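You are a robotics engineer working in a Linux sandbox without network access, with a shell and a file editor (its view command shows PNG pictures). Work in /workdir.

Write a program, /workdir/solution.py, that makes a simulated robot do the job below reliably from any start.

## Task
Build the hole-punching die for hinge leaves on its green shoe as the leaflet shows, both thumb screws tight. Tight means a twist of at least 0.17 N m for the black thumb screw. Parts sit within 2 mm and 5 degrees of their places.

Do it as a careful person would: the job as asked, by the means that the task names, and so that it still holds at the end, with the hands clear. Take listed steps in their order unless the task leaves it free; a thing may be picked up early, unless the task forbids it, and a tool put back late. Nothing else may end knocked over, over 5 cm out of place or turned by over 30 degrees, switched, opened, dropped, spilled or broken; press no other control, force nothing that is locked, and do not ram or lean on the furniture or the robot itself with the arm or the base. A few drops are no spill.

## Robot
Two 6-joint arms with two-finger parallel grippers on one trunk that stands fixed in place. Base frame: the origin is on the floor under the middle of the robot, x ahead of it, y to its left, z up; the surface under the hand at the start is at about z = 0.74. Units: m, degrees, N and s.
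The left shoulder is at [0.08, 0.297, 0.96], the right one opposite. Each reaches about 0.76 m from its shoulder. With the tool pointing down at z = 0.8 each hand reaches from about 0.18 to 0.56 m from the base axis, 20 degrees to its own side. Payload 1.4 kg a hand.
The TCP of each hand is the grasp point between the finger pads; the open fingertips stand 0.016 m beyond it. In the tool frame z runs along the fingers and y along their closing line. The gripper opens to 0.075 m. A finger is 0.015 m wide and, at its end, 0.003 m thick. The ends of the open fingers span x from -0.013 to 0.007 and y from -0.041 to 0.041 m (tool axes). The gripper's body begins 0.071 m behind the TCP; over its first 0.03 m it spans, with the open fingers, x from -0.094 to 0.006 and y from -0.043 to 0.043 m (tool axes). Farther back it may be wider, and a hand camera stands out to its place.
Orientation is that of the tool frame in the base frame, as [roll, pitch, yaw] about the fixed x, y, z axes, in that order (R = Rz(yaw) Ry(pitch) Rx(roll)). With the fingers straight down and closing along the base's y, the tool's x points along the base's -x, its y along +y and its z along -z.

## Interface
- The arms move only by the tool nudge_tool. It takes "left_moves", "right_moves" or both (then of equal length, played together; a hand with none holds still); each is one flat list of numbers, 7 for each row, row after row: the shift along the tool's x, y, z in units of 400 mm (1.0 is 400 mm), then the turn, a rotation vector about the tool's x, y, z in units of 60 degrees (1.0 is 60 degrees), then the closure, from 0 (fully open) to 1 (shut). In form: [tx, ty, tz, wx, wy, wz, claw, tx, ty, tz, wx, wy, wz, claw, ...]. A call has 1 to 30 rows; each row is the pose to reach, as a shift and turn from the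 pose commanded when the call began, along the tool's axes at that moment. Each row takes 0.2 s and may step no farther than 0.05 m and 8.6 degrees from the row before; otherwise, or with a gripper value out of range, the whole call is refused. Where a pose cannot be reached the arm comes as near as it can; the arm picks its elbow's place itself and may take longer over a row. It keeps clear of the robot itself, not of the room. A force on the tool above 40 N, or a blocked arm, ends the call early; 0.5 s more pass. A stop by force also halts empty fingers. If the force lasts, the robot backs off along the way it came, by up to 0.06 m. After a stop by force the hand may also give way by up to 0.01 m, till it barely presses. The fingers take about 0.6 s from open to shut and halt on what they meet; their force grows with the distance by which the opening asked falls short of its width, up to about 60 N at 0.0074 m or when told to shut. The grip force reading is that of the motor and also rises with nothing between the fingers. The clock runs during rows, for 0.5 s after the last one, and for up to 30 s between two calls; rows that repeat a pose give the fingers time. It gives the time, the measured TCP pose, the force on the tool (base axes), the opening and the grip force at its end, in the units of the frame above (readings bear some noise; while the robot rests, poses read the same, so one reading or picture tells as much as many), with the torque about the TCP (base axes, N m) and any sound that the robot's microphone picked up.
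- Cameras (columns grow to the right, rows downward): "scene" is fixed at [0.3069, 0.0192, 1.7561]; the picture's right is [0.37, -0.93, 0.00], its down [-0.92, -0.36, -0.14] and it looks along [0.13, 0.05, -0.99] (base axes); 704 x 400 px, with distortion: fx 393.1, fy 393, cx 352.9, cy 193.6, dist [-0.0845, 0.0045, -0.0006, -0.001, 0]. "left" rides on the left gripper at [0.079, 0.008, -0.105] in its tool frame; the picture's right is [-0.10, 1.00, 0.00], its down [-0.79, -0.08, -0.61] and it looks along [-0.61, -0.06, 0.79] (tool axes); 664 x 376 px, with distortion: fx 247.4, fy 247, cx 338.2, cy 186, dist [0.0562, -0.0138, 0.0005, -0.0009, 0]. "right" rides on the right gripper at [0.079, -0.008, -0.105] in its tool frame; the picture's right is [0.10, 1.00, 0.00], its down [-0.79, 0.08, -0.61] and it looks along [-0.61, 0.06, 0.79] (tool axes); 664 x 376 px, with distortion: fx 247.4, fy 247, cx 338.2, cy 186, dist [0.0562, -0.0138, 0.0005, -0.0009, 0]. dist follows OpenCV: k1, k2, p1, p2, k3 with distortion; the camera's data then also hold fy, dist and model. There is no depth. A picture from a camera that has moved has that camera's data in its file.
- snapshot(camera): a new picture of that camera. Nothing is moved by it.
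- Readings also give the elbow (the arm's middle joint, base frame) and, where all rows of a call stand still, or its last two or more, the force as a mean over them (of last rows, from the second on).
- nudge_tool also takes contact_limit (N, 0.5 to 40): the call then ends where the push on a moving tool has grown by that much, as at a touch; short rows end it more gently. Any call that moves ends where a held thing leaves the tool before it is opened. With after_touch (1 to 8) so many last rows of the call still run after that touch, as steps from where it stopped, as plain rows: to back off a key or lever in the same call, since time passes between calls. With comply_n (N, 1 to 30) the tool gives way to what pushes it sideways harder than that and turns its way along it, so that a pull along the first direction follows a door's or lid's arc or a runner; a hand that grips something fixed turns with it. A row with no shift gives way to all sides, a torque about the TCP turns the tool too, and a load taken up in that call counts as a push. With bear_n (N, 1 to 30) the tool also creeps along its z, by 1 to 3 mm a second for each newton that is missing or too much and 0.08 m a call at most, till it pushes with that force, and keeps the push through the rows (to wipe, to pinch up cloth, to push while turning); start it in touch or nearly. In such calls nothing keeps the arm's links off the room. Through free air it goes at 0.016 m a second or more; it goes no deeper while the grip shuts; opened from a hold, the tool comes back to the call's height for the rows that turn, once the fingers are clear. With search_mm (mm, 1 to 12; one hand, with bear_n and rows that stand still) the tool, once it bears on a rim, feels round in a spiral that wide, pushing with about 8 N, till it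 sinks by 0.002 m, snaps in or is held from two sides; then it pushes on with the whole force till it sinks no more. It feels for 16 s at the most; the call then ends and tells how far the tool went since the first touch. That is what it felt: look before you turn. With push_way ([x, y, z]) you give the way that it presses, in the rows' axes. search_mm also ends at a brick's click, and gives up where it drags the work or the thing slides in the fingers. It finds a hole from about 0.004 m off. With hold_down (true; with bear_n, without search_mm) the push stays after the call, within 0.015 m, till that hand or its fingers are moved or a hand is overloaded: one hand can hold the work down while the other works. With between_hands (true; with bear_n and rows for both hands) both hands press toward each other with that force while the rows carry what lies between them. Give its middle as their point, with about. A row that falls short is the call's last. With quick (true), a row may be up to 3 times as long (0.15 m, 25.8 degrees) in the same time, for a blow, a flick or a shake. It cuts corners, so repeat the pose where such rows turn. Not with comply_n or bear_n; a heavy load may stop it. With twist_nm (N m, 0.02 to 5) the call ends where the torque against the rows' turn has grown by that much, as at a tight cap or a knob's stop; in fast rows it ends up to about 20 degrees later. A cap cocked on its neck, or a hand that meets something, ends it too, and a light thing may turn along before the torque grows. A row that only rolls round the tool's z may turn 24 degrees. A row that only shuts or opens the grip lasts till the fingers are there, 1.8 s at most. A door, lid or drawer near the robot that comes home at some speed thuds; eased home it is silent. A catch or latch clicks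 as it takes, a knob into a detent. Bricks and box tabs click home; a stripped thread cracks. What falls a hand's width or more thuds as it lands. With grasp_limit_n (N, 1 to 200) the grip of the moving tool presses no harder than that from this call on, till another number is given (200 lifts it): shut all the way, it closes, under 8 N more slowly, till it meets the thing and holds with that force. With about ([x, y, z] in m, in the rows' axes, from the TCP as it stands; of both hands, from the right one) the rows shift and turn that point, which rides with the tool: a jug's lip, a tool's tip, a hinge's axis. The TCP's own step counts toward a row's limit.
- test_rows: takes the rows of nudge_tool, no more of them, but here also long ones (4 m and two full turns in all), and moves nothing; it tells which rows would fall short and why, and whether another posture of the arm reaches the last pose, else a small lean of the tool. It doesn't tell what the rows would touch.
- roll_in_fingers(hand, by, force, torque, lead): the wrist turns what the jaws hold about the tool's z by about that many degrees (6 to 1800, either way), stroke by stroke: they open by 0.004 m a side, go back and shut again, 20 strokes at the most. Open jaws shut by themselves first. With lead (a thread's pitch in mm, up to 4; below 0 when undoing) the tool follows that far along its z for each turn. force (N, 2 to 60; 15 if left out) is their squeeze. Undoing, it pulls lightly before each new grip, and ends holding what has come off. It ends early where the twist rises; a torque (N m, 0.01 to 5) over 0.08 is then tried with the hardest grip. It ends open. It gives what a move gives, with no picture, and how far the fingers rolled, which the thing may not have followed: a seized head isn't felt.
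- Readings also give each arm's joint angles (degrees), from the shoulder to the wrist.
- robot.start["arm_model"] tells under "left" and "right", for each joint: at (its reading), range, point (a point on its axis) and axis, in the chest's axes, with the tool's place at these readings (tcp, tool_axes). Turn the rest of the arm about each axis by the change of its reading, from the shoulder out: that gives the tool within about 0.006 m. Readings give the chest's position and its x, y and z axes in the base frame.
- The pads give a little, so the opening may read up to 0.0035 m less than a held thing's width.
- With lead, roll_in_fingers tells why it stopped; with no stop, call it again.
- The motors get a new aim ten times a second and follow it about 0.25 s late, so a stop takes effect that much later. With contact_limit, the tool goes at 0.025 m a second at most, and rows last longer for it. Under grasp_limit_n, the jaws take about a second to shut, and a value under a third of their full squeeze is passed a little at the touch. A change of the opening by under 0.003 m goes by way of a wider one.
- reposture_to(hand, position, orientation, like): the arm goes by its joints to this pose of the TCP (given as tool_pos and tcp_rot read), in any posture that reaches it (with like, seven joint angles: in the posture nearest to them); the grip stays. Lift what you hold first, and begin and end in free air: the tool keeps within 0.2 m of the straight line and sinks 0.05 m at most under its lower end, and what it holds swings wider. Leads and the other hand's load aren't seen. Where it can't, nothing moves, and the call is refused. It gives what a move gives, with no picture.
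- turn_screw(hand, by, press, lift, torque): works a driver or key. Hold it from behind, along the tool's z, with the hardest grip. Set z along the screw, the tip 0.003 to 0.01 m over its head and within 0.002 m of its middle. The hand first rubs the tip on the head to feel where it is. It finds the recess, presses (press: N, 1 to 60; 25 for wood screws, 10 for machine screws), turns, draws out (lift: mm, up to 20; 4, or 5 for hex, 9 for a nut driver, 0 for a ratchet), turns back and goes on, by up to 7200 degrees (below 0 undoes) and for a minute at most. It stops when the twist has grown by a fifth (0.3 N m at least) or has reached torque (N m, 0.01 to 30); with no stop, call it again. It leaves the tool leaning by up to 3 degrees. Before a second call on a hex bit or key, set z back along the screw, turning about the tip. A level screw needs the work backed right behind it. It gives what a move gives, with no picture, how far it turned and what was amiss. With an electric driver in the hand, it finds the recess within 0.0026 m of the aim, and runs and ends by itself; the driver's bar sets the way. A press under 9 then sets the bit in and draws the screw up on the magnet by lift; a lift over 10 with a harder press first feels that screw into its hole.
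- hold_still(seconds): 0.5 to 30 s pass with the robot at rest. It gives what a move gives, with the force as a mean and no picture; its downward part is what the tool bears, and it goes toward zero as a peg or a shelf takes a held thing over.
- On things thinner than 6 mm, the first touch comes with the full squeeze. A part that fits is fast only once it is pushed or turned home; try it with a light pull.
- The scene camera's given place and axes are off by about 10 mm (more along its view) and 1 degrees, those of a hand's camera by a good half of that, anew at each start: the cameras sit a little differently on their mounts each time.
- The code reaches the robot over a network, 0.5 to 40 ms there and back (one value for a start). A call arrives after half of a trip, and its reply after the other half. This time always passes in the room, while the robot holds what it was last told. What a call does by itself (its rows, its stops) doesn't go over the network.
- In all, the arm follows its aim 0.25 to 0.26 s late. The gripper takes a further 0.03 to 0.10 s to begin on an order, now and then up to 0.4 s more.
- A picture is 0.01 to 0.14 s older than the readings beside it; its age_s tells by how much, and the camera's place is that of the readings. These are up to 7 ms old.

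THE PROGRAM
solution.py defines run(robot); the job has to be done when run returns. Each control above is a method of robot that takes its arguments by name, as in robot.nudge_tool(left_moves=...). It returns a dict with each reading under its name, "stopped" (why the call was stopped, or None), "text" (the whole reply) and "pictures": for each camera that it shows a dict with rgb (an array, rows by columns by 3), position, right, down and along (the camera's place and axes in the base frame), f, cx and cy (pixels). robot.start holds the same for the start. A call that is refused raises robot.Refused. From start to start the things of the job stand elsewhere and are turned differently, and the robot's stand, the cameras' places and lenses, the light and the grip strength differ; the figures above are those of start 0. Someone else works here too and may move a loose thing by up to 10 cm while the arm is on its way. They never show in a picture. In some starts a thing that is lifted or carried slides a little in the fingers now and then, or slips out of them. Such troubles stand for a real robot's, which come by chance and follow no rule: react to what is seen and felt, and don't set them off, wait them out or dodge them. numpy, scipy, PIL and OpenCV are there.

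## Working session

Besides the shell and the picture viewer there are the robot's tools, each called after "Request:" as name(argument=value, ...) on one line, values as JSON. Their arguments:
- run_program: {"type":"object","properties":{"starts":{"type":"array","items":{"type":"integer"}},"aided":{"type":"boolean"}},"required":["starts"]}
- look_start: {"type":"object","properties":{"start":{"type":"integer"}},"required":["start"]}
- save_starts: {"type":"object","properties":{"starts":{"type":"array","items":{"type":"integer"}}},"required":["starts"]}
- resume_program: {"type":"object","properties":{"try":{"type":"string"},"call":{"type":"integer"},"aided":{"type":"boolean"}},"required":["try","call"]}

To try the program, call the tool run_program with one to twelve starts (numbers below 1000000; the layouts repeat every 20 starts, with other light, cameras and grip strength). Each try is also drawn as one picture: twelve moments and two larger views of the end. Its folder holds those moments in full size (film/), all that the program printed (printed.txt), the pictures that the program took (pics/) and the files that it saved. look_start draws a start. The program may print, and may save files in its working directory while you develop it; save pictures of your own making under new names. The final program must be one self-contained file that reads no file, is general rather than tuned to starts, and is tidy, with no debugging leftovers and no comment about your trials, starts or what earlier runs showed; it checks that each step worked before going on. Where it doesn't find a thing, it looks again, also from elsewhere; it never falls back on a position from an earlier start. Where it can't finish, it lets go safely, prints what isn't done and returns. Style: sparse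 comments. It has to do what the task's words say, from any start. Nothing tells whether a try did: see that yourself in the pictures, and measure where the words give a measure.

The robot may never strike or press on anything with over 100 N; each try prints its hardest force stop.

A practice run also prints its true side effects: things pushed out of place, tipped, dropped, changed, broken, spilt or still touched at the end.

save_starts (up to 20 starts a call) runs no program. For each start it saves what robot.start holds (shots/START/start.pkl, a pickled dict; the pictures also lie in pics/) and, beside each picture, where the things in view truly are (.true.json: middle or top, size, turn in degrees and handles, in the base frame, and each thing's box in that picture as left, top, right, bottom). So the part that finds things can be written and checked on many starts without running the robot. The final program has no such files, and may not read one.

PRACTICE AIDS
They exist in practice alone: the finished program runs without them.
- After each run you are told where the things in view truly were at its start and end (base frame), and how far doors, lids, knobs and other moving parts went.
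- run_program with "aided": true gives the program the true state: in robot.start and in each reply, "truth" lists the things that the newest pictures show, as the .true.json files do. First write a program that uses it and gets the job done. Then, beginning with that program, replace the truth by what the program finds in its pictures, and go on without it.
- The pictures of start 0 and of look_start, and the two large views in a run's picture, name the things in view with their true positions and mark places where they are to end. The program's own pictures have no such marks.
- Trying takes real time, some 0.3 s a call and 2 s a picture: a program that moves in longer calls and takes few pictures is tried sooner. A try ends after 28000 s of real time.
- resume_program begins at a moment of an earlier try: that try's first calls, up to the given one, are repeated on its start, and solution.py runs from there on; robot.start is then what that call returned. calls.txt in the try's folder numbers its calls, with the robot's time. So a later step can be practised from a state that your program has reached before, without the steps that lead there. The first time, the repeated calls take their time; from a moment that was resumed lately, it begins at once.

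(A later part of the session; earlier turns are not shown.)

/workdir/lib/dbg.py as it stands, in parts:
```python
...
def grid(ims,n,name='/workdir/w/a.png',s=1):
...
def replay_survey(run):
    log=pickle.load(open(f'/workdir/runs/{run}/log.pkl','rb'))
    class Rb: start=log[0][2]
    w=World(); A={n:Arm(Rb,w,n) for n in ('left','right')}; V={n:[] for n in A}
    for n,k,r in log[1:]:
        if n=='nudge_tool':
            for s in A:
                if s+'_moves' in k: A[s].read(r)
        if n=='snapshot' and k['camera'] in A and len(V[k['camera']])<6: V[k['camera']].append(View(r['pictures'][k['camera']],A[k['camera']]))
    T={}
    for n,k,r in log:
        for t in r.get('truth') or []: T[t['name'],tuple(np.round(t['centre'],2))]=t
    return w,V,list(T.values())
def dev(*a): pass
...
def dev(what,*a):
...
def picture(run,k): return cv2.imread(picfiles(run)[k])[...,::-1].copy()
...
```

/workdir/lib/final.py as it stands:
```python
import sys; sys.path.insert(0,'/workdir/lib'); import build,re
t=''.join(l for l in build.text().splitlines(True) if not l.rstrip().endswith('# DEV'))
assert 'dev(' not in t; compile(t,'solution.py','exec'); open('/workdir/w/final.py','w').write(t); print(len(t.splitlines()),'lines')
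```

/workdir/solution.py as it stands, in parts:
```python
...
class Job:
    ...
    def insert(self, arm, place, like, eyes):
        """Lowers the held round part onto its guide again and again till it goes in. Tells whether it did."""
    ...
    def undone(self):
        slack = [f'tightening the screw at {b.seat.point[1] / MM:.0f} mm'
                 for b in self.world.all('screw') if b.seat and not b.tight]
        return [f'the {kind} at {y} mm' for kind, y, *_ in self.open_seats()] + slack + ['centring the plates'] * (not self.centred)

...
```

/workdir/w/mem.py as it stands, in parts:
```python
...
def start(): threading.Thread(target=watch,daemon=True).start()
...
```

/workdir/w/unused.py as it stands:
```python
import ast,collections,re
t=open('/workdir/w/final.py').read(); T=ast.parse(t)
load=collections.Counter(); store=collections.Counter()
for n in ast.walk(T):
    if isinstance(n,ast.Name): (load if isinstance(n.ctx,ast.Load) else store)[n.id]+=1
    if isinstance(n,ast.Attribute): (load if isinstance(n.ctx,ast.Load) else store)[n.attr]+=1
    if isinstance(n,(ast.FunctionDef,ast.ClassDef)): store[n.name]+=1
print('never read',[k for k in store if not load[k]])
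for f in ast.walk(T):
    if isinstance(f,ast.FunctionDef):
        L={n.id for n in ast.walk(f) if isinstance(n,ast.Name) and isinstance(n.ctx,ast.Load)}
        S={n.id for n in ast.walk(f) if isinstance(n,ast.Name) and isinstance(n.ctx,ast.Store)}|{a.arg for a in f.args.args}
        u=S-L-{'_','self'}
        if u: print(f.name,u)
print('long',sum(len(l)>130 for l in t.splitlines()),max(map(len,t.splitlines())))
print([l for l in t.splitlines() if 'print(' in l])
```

```bash
cd /workdir && python lib/final.py && cp w/final.py solution.py && cp w/final.py w/final_039.py; echo ---; grep -v "lower" runs/038_start176/out.txt | cut -c1-260 | head -70; echo ---; grep -n "INJECT\|TROUBLE\|found\|checkpoint\|DROPPED\|Stopped\|END\|TAKE\|PUT cost\|Traceback\|GUIDE" runs/038_start190/out.txt | cut -c1-170 | tail -90
```

```text
2759 lines
---
  14 TAKE punch [0.26 0.07 0.76] lean 0.0 arm 1 cost 2.90 0.33 tilt 0.00
   trunk room 0.034 right [0.258 0.066 0.802]
   travelled
RESULT punch (0.26, 0.07) 0 try 0 ok tests 1
  34 TAKE punch [0.246 0.195 0.76 ] lean 0.0 arm 1 cost 4.72 1.74 tilt 22.50
   trunk room 0.016 right [0.251 0.187 0.8  ]
   travelled
RESULT punch (0.246, 0.195) 0 try 0 ok tests 1
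  54 TAKE punch [0.235 0.02  0.76 ] lean 0.0 arm 1 cost 2.67 0.10 tilt 0.00
   trunk room 0.015 right [0.232 0.017 0.802]
   travelled
RESULT punch (0.235, 0.02) 0 try 0 ok tests 1
  68 TAKE top plate [ 0.238 -0.031  0.76 ] lean 0.0 arm 1 cost 1.03 0.04 tilt 0.00
   trunk room 0.020 right [ 0.238 -0.031  0.775]
   travelled
RESULT top plate (0.238, -0.031) -54 try 0 ok tests 1
  77 TAKE top plate [ 0.238 -0.031  0.76 ] lean 0.0 arm 1 cost 2.32 1.33 tilt 0.00
   trunk room 0.019 right [ 0.238 -0.031  0.775]
   travelled
RESULT top plate (0.238, -0.031) 36 try 0 ok tests 1
  88 TAKE top plate [0.23 0.   0.76] lean 0.0 arm 1 cost 4.07 3.09 tilt 0.00
   trunk room -0.016 right [ 0.23  -0.001  0.775]
   travelled
RESULT top plate (0.23, 0.0) 0 try 0 ok tests 1
 104 TAKE top plate [ 0.22 -0.06  0.76] lean 0.0 arm 1 cost 4.34 3.36 tilt 0.00
   trunk room -0.014 right [ 0.22  -0.06   0.775]
   travelled
RESULT top plate (0.22, -0.06) 90 try 0 ok tests 1
 118 TAKE top plate [0.235 0.05  0.76 ] lean 0.0 arm 1 cost 4.30 1.74 tilt 37.50
   trunk room 0.014 right [0.237 0.045 0.775]
   travelled
RESULT top plate (0.235, 0.05) 20 try 0 ok tests 2
 131 TAKE top plate [ 0.21 -0.12  0.76] lean 0.0 arm 1 cost 5.14 1.47 tilt 30.00
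   trunk room 0.027 right [ 0.211 -0.118  0.776]
   travelled
RESULT top plate (0.21, -0.12) -30 try 0 ok tests 4
no hit
RESULT regained [0.181 0.049 0.882]
no hit
RESULT regained [0.182 0.001 0.901]
no hit
RESULT regained [ 0.181 -0.019  0.86 ]
no hit
RESULT regained [0.182 0.1   0.901]
HIT the arm fell short ['right hand out of reach, approached as far as the arm can: row 6 (row 6: the arm would meet the other arm; short by 0.015 m and 0.0 degrees)']
RESULT regain TROUBLE the arm fell short
TRUTH pi(30,283,3) do(30,199,3) sp(127,18,-22) pi(30,223,3) do(30,154,3) sp(-20,94,-22) diP(-85,-270,-4) bu(104,11,-23) pu(-209,244,-46) bu(-108,-30,-23) pu(45,-10,-41) bu(-177,-228,-23) pu(-196,122,-46) puP(-10,-270,-50) toP(51,-206,-62,t7) sc(102,70,-74)
END t=197 cpu=8 real=157 mem=118
---
75: 112 TAKE dowel [0.53  0.18  0.748] lean 1.3 arm 0 cost 3.57 1.09 tilt 36.35
82: 126  PUT cost 1.65 True foot [17.9 -0.2 33.2] axis [34.9 -0.3] sd [0.4 0.2 0.7]
120:[checkpoint dowel at -46 mm: call 135 t=191.5 cpu=15]
121: 192 TAKE die plate [ 0.422 -0.338  0.757] lean 0.3 arm 1 cost 6.10 0.97 tilt 15.11
127: 206  PUT cost 2.68 True foot [-8.   0.  16.9] axis [-15.1  -0.1] sd [0.2 0.1 0.3]
128: 215 TROUBLE  stopped in row 8 (right hand): the held thing left the tool; the commanded pose is now the measured one
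130: 215 TROUBLE  the die plate is not where it should be
134: 241  found die plate [ 0.423 -0.331  0.757] lean 0.9 0.64
135: 241 TAKE die plate [ 0.423 -0.331  0.757] lean 0.9 arm 1 cost 7.28 0.89 tilt 15.14
141: 255  PUT cost 2.65 True foot [-7.1  0.  18. ] axis [-15.1  -0. ] sd [0.2 0.1 0.3]
143:INJECT die plate
144: 266 TROUBLE  the arm fell short
146: 266  PUT cost 10.68 True foot [-6.9  0.1 17.3] axis [-15.2  -0. ] sd [0.1 0.1 0.2]
167:[checkpoint die plate at 0 mm: call 209 t=308.4 cpu=19]
168: 308 TAKE bush [ 0.385 -0.09   0.74 ] lean 0.5 arm 1 cost 1.66 0.18 tilt 14.72
174: 329  PUT cost 0.33 True foot [ 5.1  0.1 24.6] axis [12.3 -0. ] sd [0.4 0.1 0.7]
188:[checkpoint bush at 0 mm: call 240 t=356.5 cpu=21]
189: 356 TAKE bush [ 0.283 -0.207  0.741] lean 0.2 arm 1 cost 3.83 0.52 tilt 22.47
195: 376  PUT cost 1.22 True foot [ 2.6  0.1 25.5] axis [24.9  0.2] sd [0.5 0.2 0.7]
217:[checkpoint bush at 26 mm: call 287 t=421.0 cpu=24]
218: 421 TAKE bush [ 0.338 -0.294  0.74 ] lean 0.3 arm 1 cost 4.18 1.40 tilt 14.84
224: 439  PUT cost 0.32 True foot [ 3.3 -0.  27.8] axis [12.3  0. ] sd [0.4 0.1 0.7]
241:[checkpoint bush at -26 mm: call 323 t=472.9 cpu=26]
242: 473 TAKE pillar [0.527 0.291 0.747] lean 0.4 arm 0 cost 1.21 0.40 tilt 22.13
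249: 495  PUT cost 0.42 True foot [28.2  0.2 80.5] axis [22.7  0.2] sd [0.3 0.2 0.6]
260:[checkpoint pillar at 72 mm: call 351 t=520.6 cpu=28]
261: 521 TAKE pillar [0.528 0.231 0.747] lean 0.2 arm 0 cost 4.32 1.65 tilt 44.95
268: 536  PUT cost 2.28 True foot [53.4 -0.4 64.6] axis [44.5 -0.4] sd [0.2 0.2 0.3]
278:[checkpoint pillar at -72 mm: call 379 t=566.7 cpu=30]
279: 567 TAKE spring [0.566 0.184 0.74 ] lean 0.4 arm 0 cost 1.31 0.41 tilt 22.31
285: 580  PUT cost 0.46 True foot [11.3 -0.2 40.6] axis [23.7 -0.2] sd [0.3 0.2 0.5]
294:[checkpoint spring at 72 mm: call 404 t=602.5 cpu=31]
295: 602 TAKE spring [0.621 0.064 0.739] lean 0.5 arm 0 cost 4.38 1.68 tilt 44.53
302: 615  PUT cost 2.28 True foot [20.8 -0.2 33.2] axis [44.6 -0.2] sd [0.5 0.2 0.7]
313:[checkpoint spring at -72 mm: call 430 t=645.3 cpu=33]
314: 645 TAKE punch plate [ 0.505 -0.33   0.757] lean 0.7 arm 1 cost 4.70 1.07 tilt 14.97
323: 671  PUT cost 2.64 True foot [-5.6  0.  14.8] axis [-14.4  -0.1] sd [0.1 0.1 0.3]
325:INJECT punch plate
329: 704 TROUBLE  the punch plate is not where it should be
331: 741 DROPPED IN? punch plate [ 0.502 -0.067  0.811] lean 0.5 0.16
335: 800  found punch plate [ 0.578 -0.072  0.742] lean 5.4 0.68
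336: 800 TAKE punch plate [ 0.578 -0.072  0.742] lean 5.4 arm 1 cost 52.83 10.15 tilt 43.79
343: 815  PUT cost 17.86 [ 0.420 -0.338  0.759] foot [36.8 -3.5 -1.5] axis [48.4 -8.4] sd [0.3 0.1 0.3]
347: 837 TAKE punch plate [ 0.421 -0.327  0.759] lean 0.4 arm 1 cost 4.87 1.42 tilt 22.73
353: 856  PUT cost 2.82 True foot [-8.4  0.  14.9] axis [-22.1   0.1] sd [0.1 0.1 0.2]
365:[checkpoint punch plate at 0 mm: call 544 t=887.5 cpu=46]
366: 888 TAKE punch [0.364 0.03  0.741] lean 1.3 arm 1 cost 4.38 0.59 tilt 22.91
372: 910  PUT cost 0.52 True foot [17.3  0.4 46. ] axis [25.3  0.4] sd [0.9 0.2 0.9]
382:[checkpoint punch at 0 mm: call 573 t=936.9 cpu=47]
383: 937 TAKE punch [0.593 0.124 0.74 ] lean 0.4 arm 0 cost 5.45 0.72 tilt 29.70
389: 955  PUT cost 0.97 True foot [21.3 -0.6 44.2] axis [30.8 -0.7] sd [0.5 0.2 0.8]
403:[checkpoint punch at 26 mm: call 605 t=985.5 cpu=49]
404: 986 TAKE punch [0.667 0.168 0.74 ] lean 0.7 arm 0 cost 6.32 1.30 tilt 36.87
411:1001  PUT cost 17.22 [ 0.426  0.275  0.748] foot [20.7 -0.2 41.4] axis [36.6 -0.2] sd [0.5 0.2 0.7]
421:1030 TAKE punch [0.426 0.275 0.749] lean 1.3 arm 0 cost 6.22 1.23 tilt 38.75
427:1040  PUT cost 1.82 True foot [25.1 -0.7 41.1] axis [39.3 -0.9] sd [0.4 0.2 0.6]
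436:[checkpoint punch at -26 mm: call 659 t=1067.6 cpu=53]
437:1068 TAKE top plate [ 0.335 -0.194  0.741] lean 1.6 arm 1 cost 4.21 0.80 tilt 14.95
443:1087  PUT cost 2.80 True foot [-8.5  0.  18.6] axis [-14.7  -0.1] sd [0.1 0.1 0.2]
445:INJECT top plate
449:1118 TROUBLE  the top plate is not where it should be
451:1153 DROPPED IN? top plate [ 0.508 -0.066  0.817] lean 5.6 0.10
454:1187  found top plate [ 0.596 -0.055  0.739] lean 1.4 0.63
455:1187 TAKE top plate [ 0.596 -0.055  0.739] lean 1.4 arm 1 cost 34.80 10.37 tilt 45.44
461:1203  PUT cost 2.31 True foot [ 2.8 -0.1 22. ] axis [45.6  0.6] sd [0.1 0.2 0.2]
540:1341 TROUBLE  the top plate does not go in
542:1341  PUT cost 10.61 True foot [ 3.7  1.  22. ] axis [49.8  0.2] sd [0.1 0.1 0.2]
627:1490 TROUBLE  the top plate does not go in
629:1490  PUT cost 18.93 True foot [ 4.5  0.  21.2] axis [53.5  0.1] sd [0.1 0.1 0.2]
709:1645 TROUBLE  the top plate does not go in
711:1645  PUT cost 27.14 True foot [ 4.9  0.2 20.6] axis [55.9  0.2] sd [0.2 0.2 0.2]
801:1821 TROUBLE  the top plate does not go in
803:1821  PUT cost 35.87 True foot [11.6  0.5 21. ] axis [63.5  0.8] sd [0.1 0.1 0.2]
887:1978 TROUBLE  the top plate does not go in
889:1978  PUT cost 1040.00 True foot [18.6  0.3 21.2] axis [77.2  1. ] sd [0.1 0.1 0.1]
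890:2024 GUIDE pillar [ 0.506 -0.138  0.745] lean 1.3 0.38 drawn 0.21 [ 0.507 -0.137  0.762]
891:2052 GUIDE pillar [0.503 0.006 0.745] lean 1.6 0.48 drawn 0.34 [ 0.504  0.005  0.760]
894:2094  found top plate [ 0.407 -0.007  0.741] lean 0.6 0.65
895:2094 TAKE top plate [ 0.407 -0.007  0.741] lean 0.6 arm 1 cost 11.92 2.98 tilt 29.95
901:2108  PUT cost 1.28 True foot [-8.6  0.3 29.2] axis [29.5  0.6] sd [0.1 0.1 0.2]
984:2255 TROUBLE  the top plate does not go in
986:2255  PUT cost 9.58 True foot [-6.1  0.3 32. ] axis [34.7  1.5] sd [0.1 0.1 0.2]
1071:2413 TROUBLE  the top plate does not go in
1073:2413  PUT cost 18.94 True foot [ 2.5  0.4 35.6] axis [53.1  0.4] sd [0.2 0.1 0.2]
1154:2579 TROUBLE  the top plate does not go in
1156:2579  PUT cost 27.20 True foot [ 3.4  1.5 35.8] axis [56.3  0.6] sd [0.2 0.2 0.2]
1242:2752 TROUBLE  the top plate does not go in
1244:Stopped: the top plate does not go in. Not done: the top plate at 0 mm.
1245:2757  PUT cost 1000.00 True foot [ 6.8  0.1 34.8] axis [64.7  0.9] sd [0.2 0.1 0.2]
1247:END t=2774 cpu=105 real=3815 mem=322
```

```bash
cd /workdir && python -m py_compile solution.py && echo compiles; grep -c "dev(\|DEV\|open(\|pickle" solution.py; diff w/final_037.py solution.py | grep -c '^[<>]'; timeout 20 python w/unused.py | tail -5; timeout 20 python -c "
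import pickle,solution
class R: start=pickle.load(open('shots/0/start.pkl','rb'))
print(len(solution.Job(R).undone()),'steps; loads alone')"; sed -n 461,500p runs/038_start190/out.txt | cut -c1-150; timeout 40 python w/heads.py 037
```

```text
compiles
0
48
never read ['run', 'GAIN', '_']
edges {'eye'}
quarters {'eye', 'steps'}
long 3 132
["                    print(f'Setback with {before[0]}: {trouble}.')", "                    print(f'The {arm.name} hand: {trouble}.')", "        print('The die is built and both screws are tight.')", '        print(f\'Stopped: {trouble}. Not done: {", ".join(job.undone())}.\')']
18 steps; loads alone
1203  PUT cost 2.31 True foot [ 2.8 -0.1 22. ] axis [45.6  0.6] sd [0.1 0.2 0.2]
1212    look [0.74 0.79] foot [ 2.7 -0.  22. ] axis [45.6  1.2] sd [0.1 0.1 0.2]
1215    poised [ 1.1 -0.8 -0.2] -13.07 cocked 0.66 trim [ 0.1  0.1  0.2 -0.1  0.1 -0.1] tops [ -0.8 -72.6   0.3  71.7]
1218    poised [-0.1 -0.8 -0.1] -10.76 cocked 0.55 trim [ 0.2  0.3  0.1  0.0  0.2 -0.1] tops [ -0.8 -72.6   0.3  71.7]
1222    poised [ 0.1 -0.3 -0.0] -10.49 cocked 0.27 trim [ 0.2  0.3  0.1 -0.1  0.2 -0.1] tops [ -0.8 -72.6   0.3  71.7]
1223    landed [-1.4 -0.3  0.1] 4.89 aim [ 0.0  0.0  0.0]
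1223    look [0.76 0.78] foot [ 2.7  0.  22.1] axis [45.6  1.4] sd [0.1 0.1 0.2]
1223    ends 4.57 0.14
1227    pushed [-0.5  1.7  8.6] [ 0.2 -2.3 14.0]
1228    look [0.74 0.71] foot [ 2.8 -0.1 22. ] axis [46.2  0.8] sd [0.1 0.1 0.2]
1228    seen [ 0.7  1.2  0.3] 10.33
1230    look [0.73 0.78] foot [ 2.9 -0.  22. ] axis [46.2  1. ] sd [0.1 0.1 0.2]
1233    poised [ 0.2 -0.2 -0.3] -12.81 cocked 0.55 trim [ 0.0  0.2  0.0  0.1  0.0 -0.2] tops [ -0.6 -72.6   0.0  71.6]
1235    landed [-0.3 -0.2 -0.3] 2.50 aim [-0.1  0.0 -0.1]
1236    pressed [-0.3 -0.1 -0.3] 2.61 [-1.6  0.1 -0.3]
1238    pressed [-1.0 -0.2 -0.3] 9.72 [-2.1  0.4 -1.2]
1238    look [0.75 0.66] foot [ 2.8 -0.  22. ] axis [46.2  0.6] sd [0.1 0.1 0.2]
1238    ends 9.58 0.09
1241    pushed [-0.4  1.8  8.9] [-1.7 -2.5 11.2]
1242    look [0.72 0.80] foot [ 2.9 -0.1 21.8] axis [46.5  0.5] sd [0.1 0.1 0.2]
1242    seen [ 0.6  1.0 -0.0] 9.46
1245    look [0.71 0.78] foot [ 2.9 -0.1 21.9] axis [46.6  0.8] sd [0.1 0.1 0.2]
1248    poised [ 0.3 -0.5 -0.2] -12.47 cocked 0.53 trim [ 0.1  0.2  0.0 -0.0  0.1 -0.1] tops [ -0.6 -72.0  -0.2  71.4]
1251    poised [-0.0 -0.1 -0.0] -10.11 cocked 0.39 trim [ 0.1  0.1  0.2 -0.1  0.1 -0.1] tops [ -0.6 -72.0  -0.2  71.4]
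1253    landed [-0.9 -0.1  0.1] 3.91 aim [-0.5  0.2  0.1]
1253    look [0.71 0.78] foot [ 3.  -0.  22.1] axis [46.6  1. ] sd [0.1 0.1 0.2]
1253    ends 3.77 0.16
1256    pushed [-0.9  2.1  8.8] [-0.3 -2.0 13.5]
1257    look [0.72 0.76] foot [ 3.1 -0.1 21.8] axis [47.4  0.3] sd [0.1 0.1 0.2]
1257    seen [ 0.8  1.4  0.1] 10.12
1260    look [0.69 0.76] foot [ 3.1 -0.1 21.8] axis [47.4  0.5] sd [0.1 0.1 0.2]
1263    poised [ 0.5 -0.2 -0.2] -14.08 cocked 0.52 trim [ 0.1  0.1  0.4 -0.3  0.1 -0.2] tops [ -0.2 -72.7  -0.4  71.5]
1266    poised [-0.2 -1.1  0.1] -10.81 cocked 0.36 trim [ 0.1  0.2  0.5 -0.5  0.1 -0.0] tops [ -0.2 -72.7  -0.4  71.5]
1269    poised [-0.6 -0.7 -0.1] -9.80 cocked 0.26 trim [ 0.2  0.2  0.5 -0.6  0.1 -0.1] tops [ -0.2 -72.7  -0.4  71.5]
1273    poised [-0.2  0.5 -0.0] -9.11 cocked 0.24 trim [ 0.1  0.2  0.4 -0.5  0.1 -0.1] tops [ -0.2 -72.7  -0.4  71.5]
1274    landed [-0.7  0.3  0.0] 7.06 aim [ 0.8  0.1  0.0]
1274    look [0.71 0.84] foot [ 3.1 -0.1 21.9] axis [47.4  0.4] sd [0.1 0.1 0.2]
1274    ends 6.74 0.39
1278    pushed [-0.2  1.7  9.5] [-1.5 -1.8 12.0]
1279    look [0.70 0.79] foot [ 3.1 -0.  21.8] axis [47.5  0.5] sd [0.1 0.1 0.2]
```

View /workdir/w/a.png

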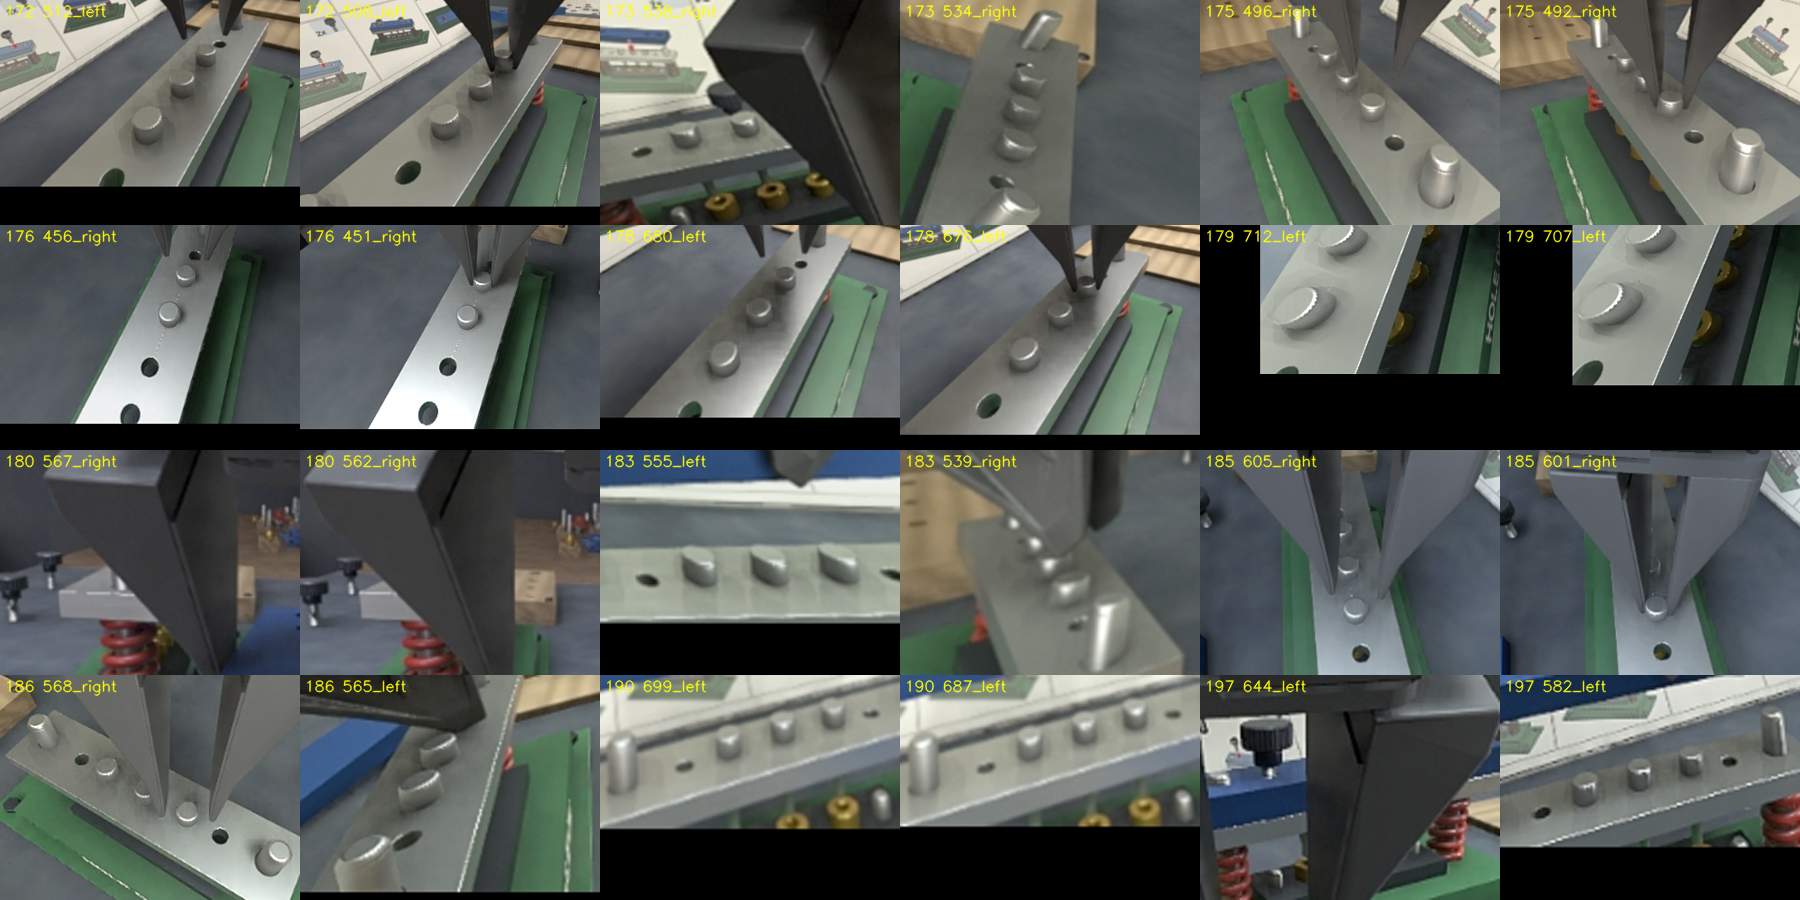

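```bash
cd /workdir && timeout 40 python - <<'EOF'
import sys; sys.path.insert(0,'lib')
from dbg import *
L=pickle.load(open('runs/038_start190/log.pkl','rb')); S=[(r['t'],k['camera'],r['shot']) for n,k,r in L if n=='snapshot' and 'shot' in r and k['camera']!='scene']
ims=[]
for t in (1075,1080,1180,1186,1195,1212,1228,2090,2100):
    s=min(S,key=lambda s:abs(s[0]-t)); im=np.ascontiguousarray(picture('038_start190',s[2])); cv2.putText(im,'t=%.0f %s'%s[:2],(4,20),0,.7,(255,255,0),2,cv2.LINE_AA); ims.append(im)
grid(ims,3,s=.8)
EOF
cmp solution.py w/final_039.py
```

```text
Traceback (most recent call last):
  File "<stdin>", line 3, in <module>
KeyError: 't'
```

View /workdir/w/a.png

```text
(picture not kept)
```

```bash
cd /workdir && timeout 40 python - <<'EOF'
import sys; sys.path.insert(0,'lib')
from dbg import *
L=pickle.load(open('runs/038_start190/log.pkl','rb')); S=[]; t=0
for n,k,r in L:
    t=r.get('t',t)
    if n=='snapshot' and 'shot' in r and k['camera']!='scene': S.append((t,k['camera'],r['shot']))
ims=[]
for t in (1075,1080,1180,1186,1195,1212,1228,2090,2100):
    s=min(S,key=lambda s:abs(s[0]-t)); im=np.ascontiguousarray(picture('038_start190',s[2])); cv2.putText(im,'t=%.0f %s'%s[:2],(4,20),0,.7,(255,255,0),2,cv2.LINE_AA); ims.append(im)
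grid(ims,3,name='/workdir/w/flip.png',s=.8)
EOF
```

```text
(no output)
```

View /workdir/w/flip.png

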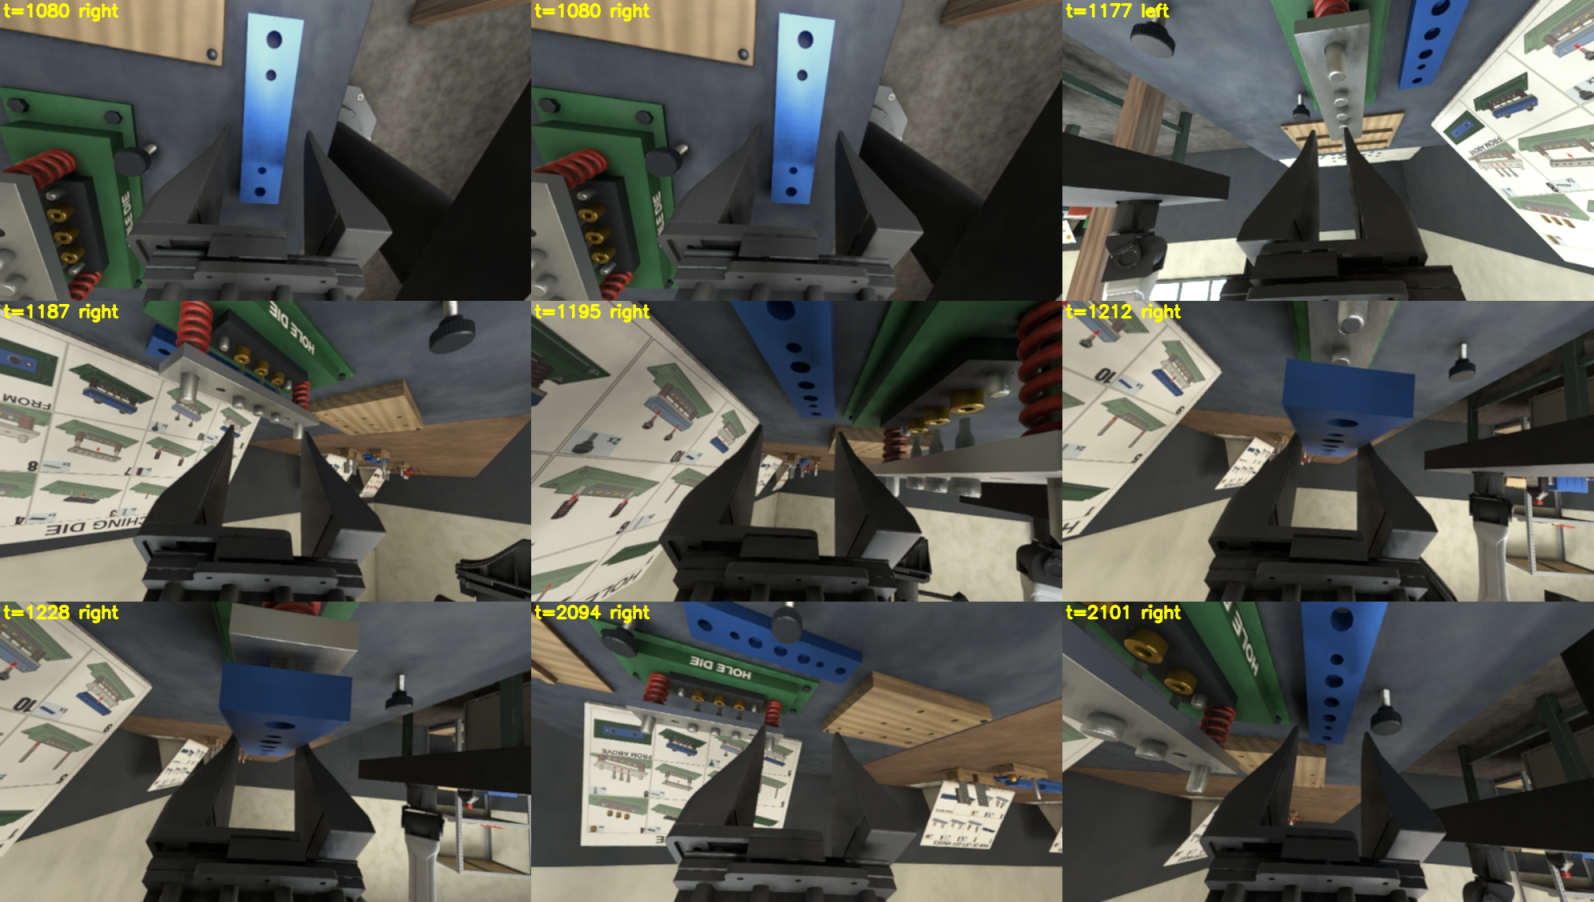

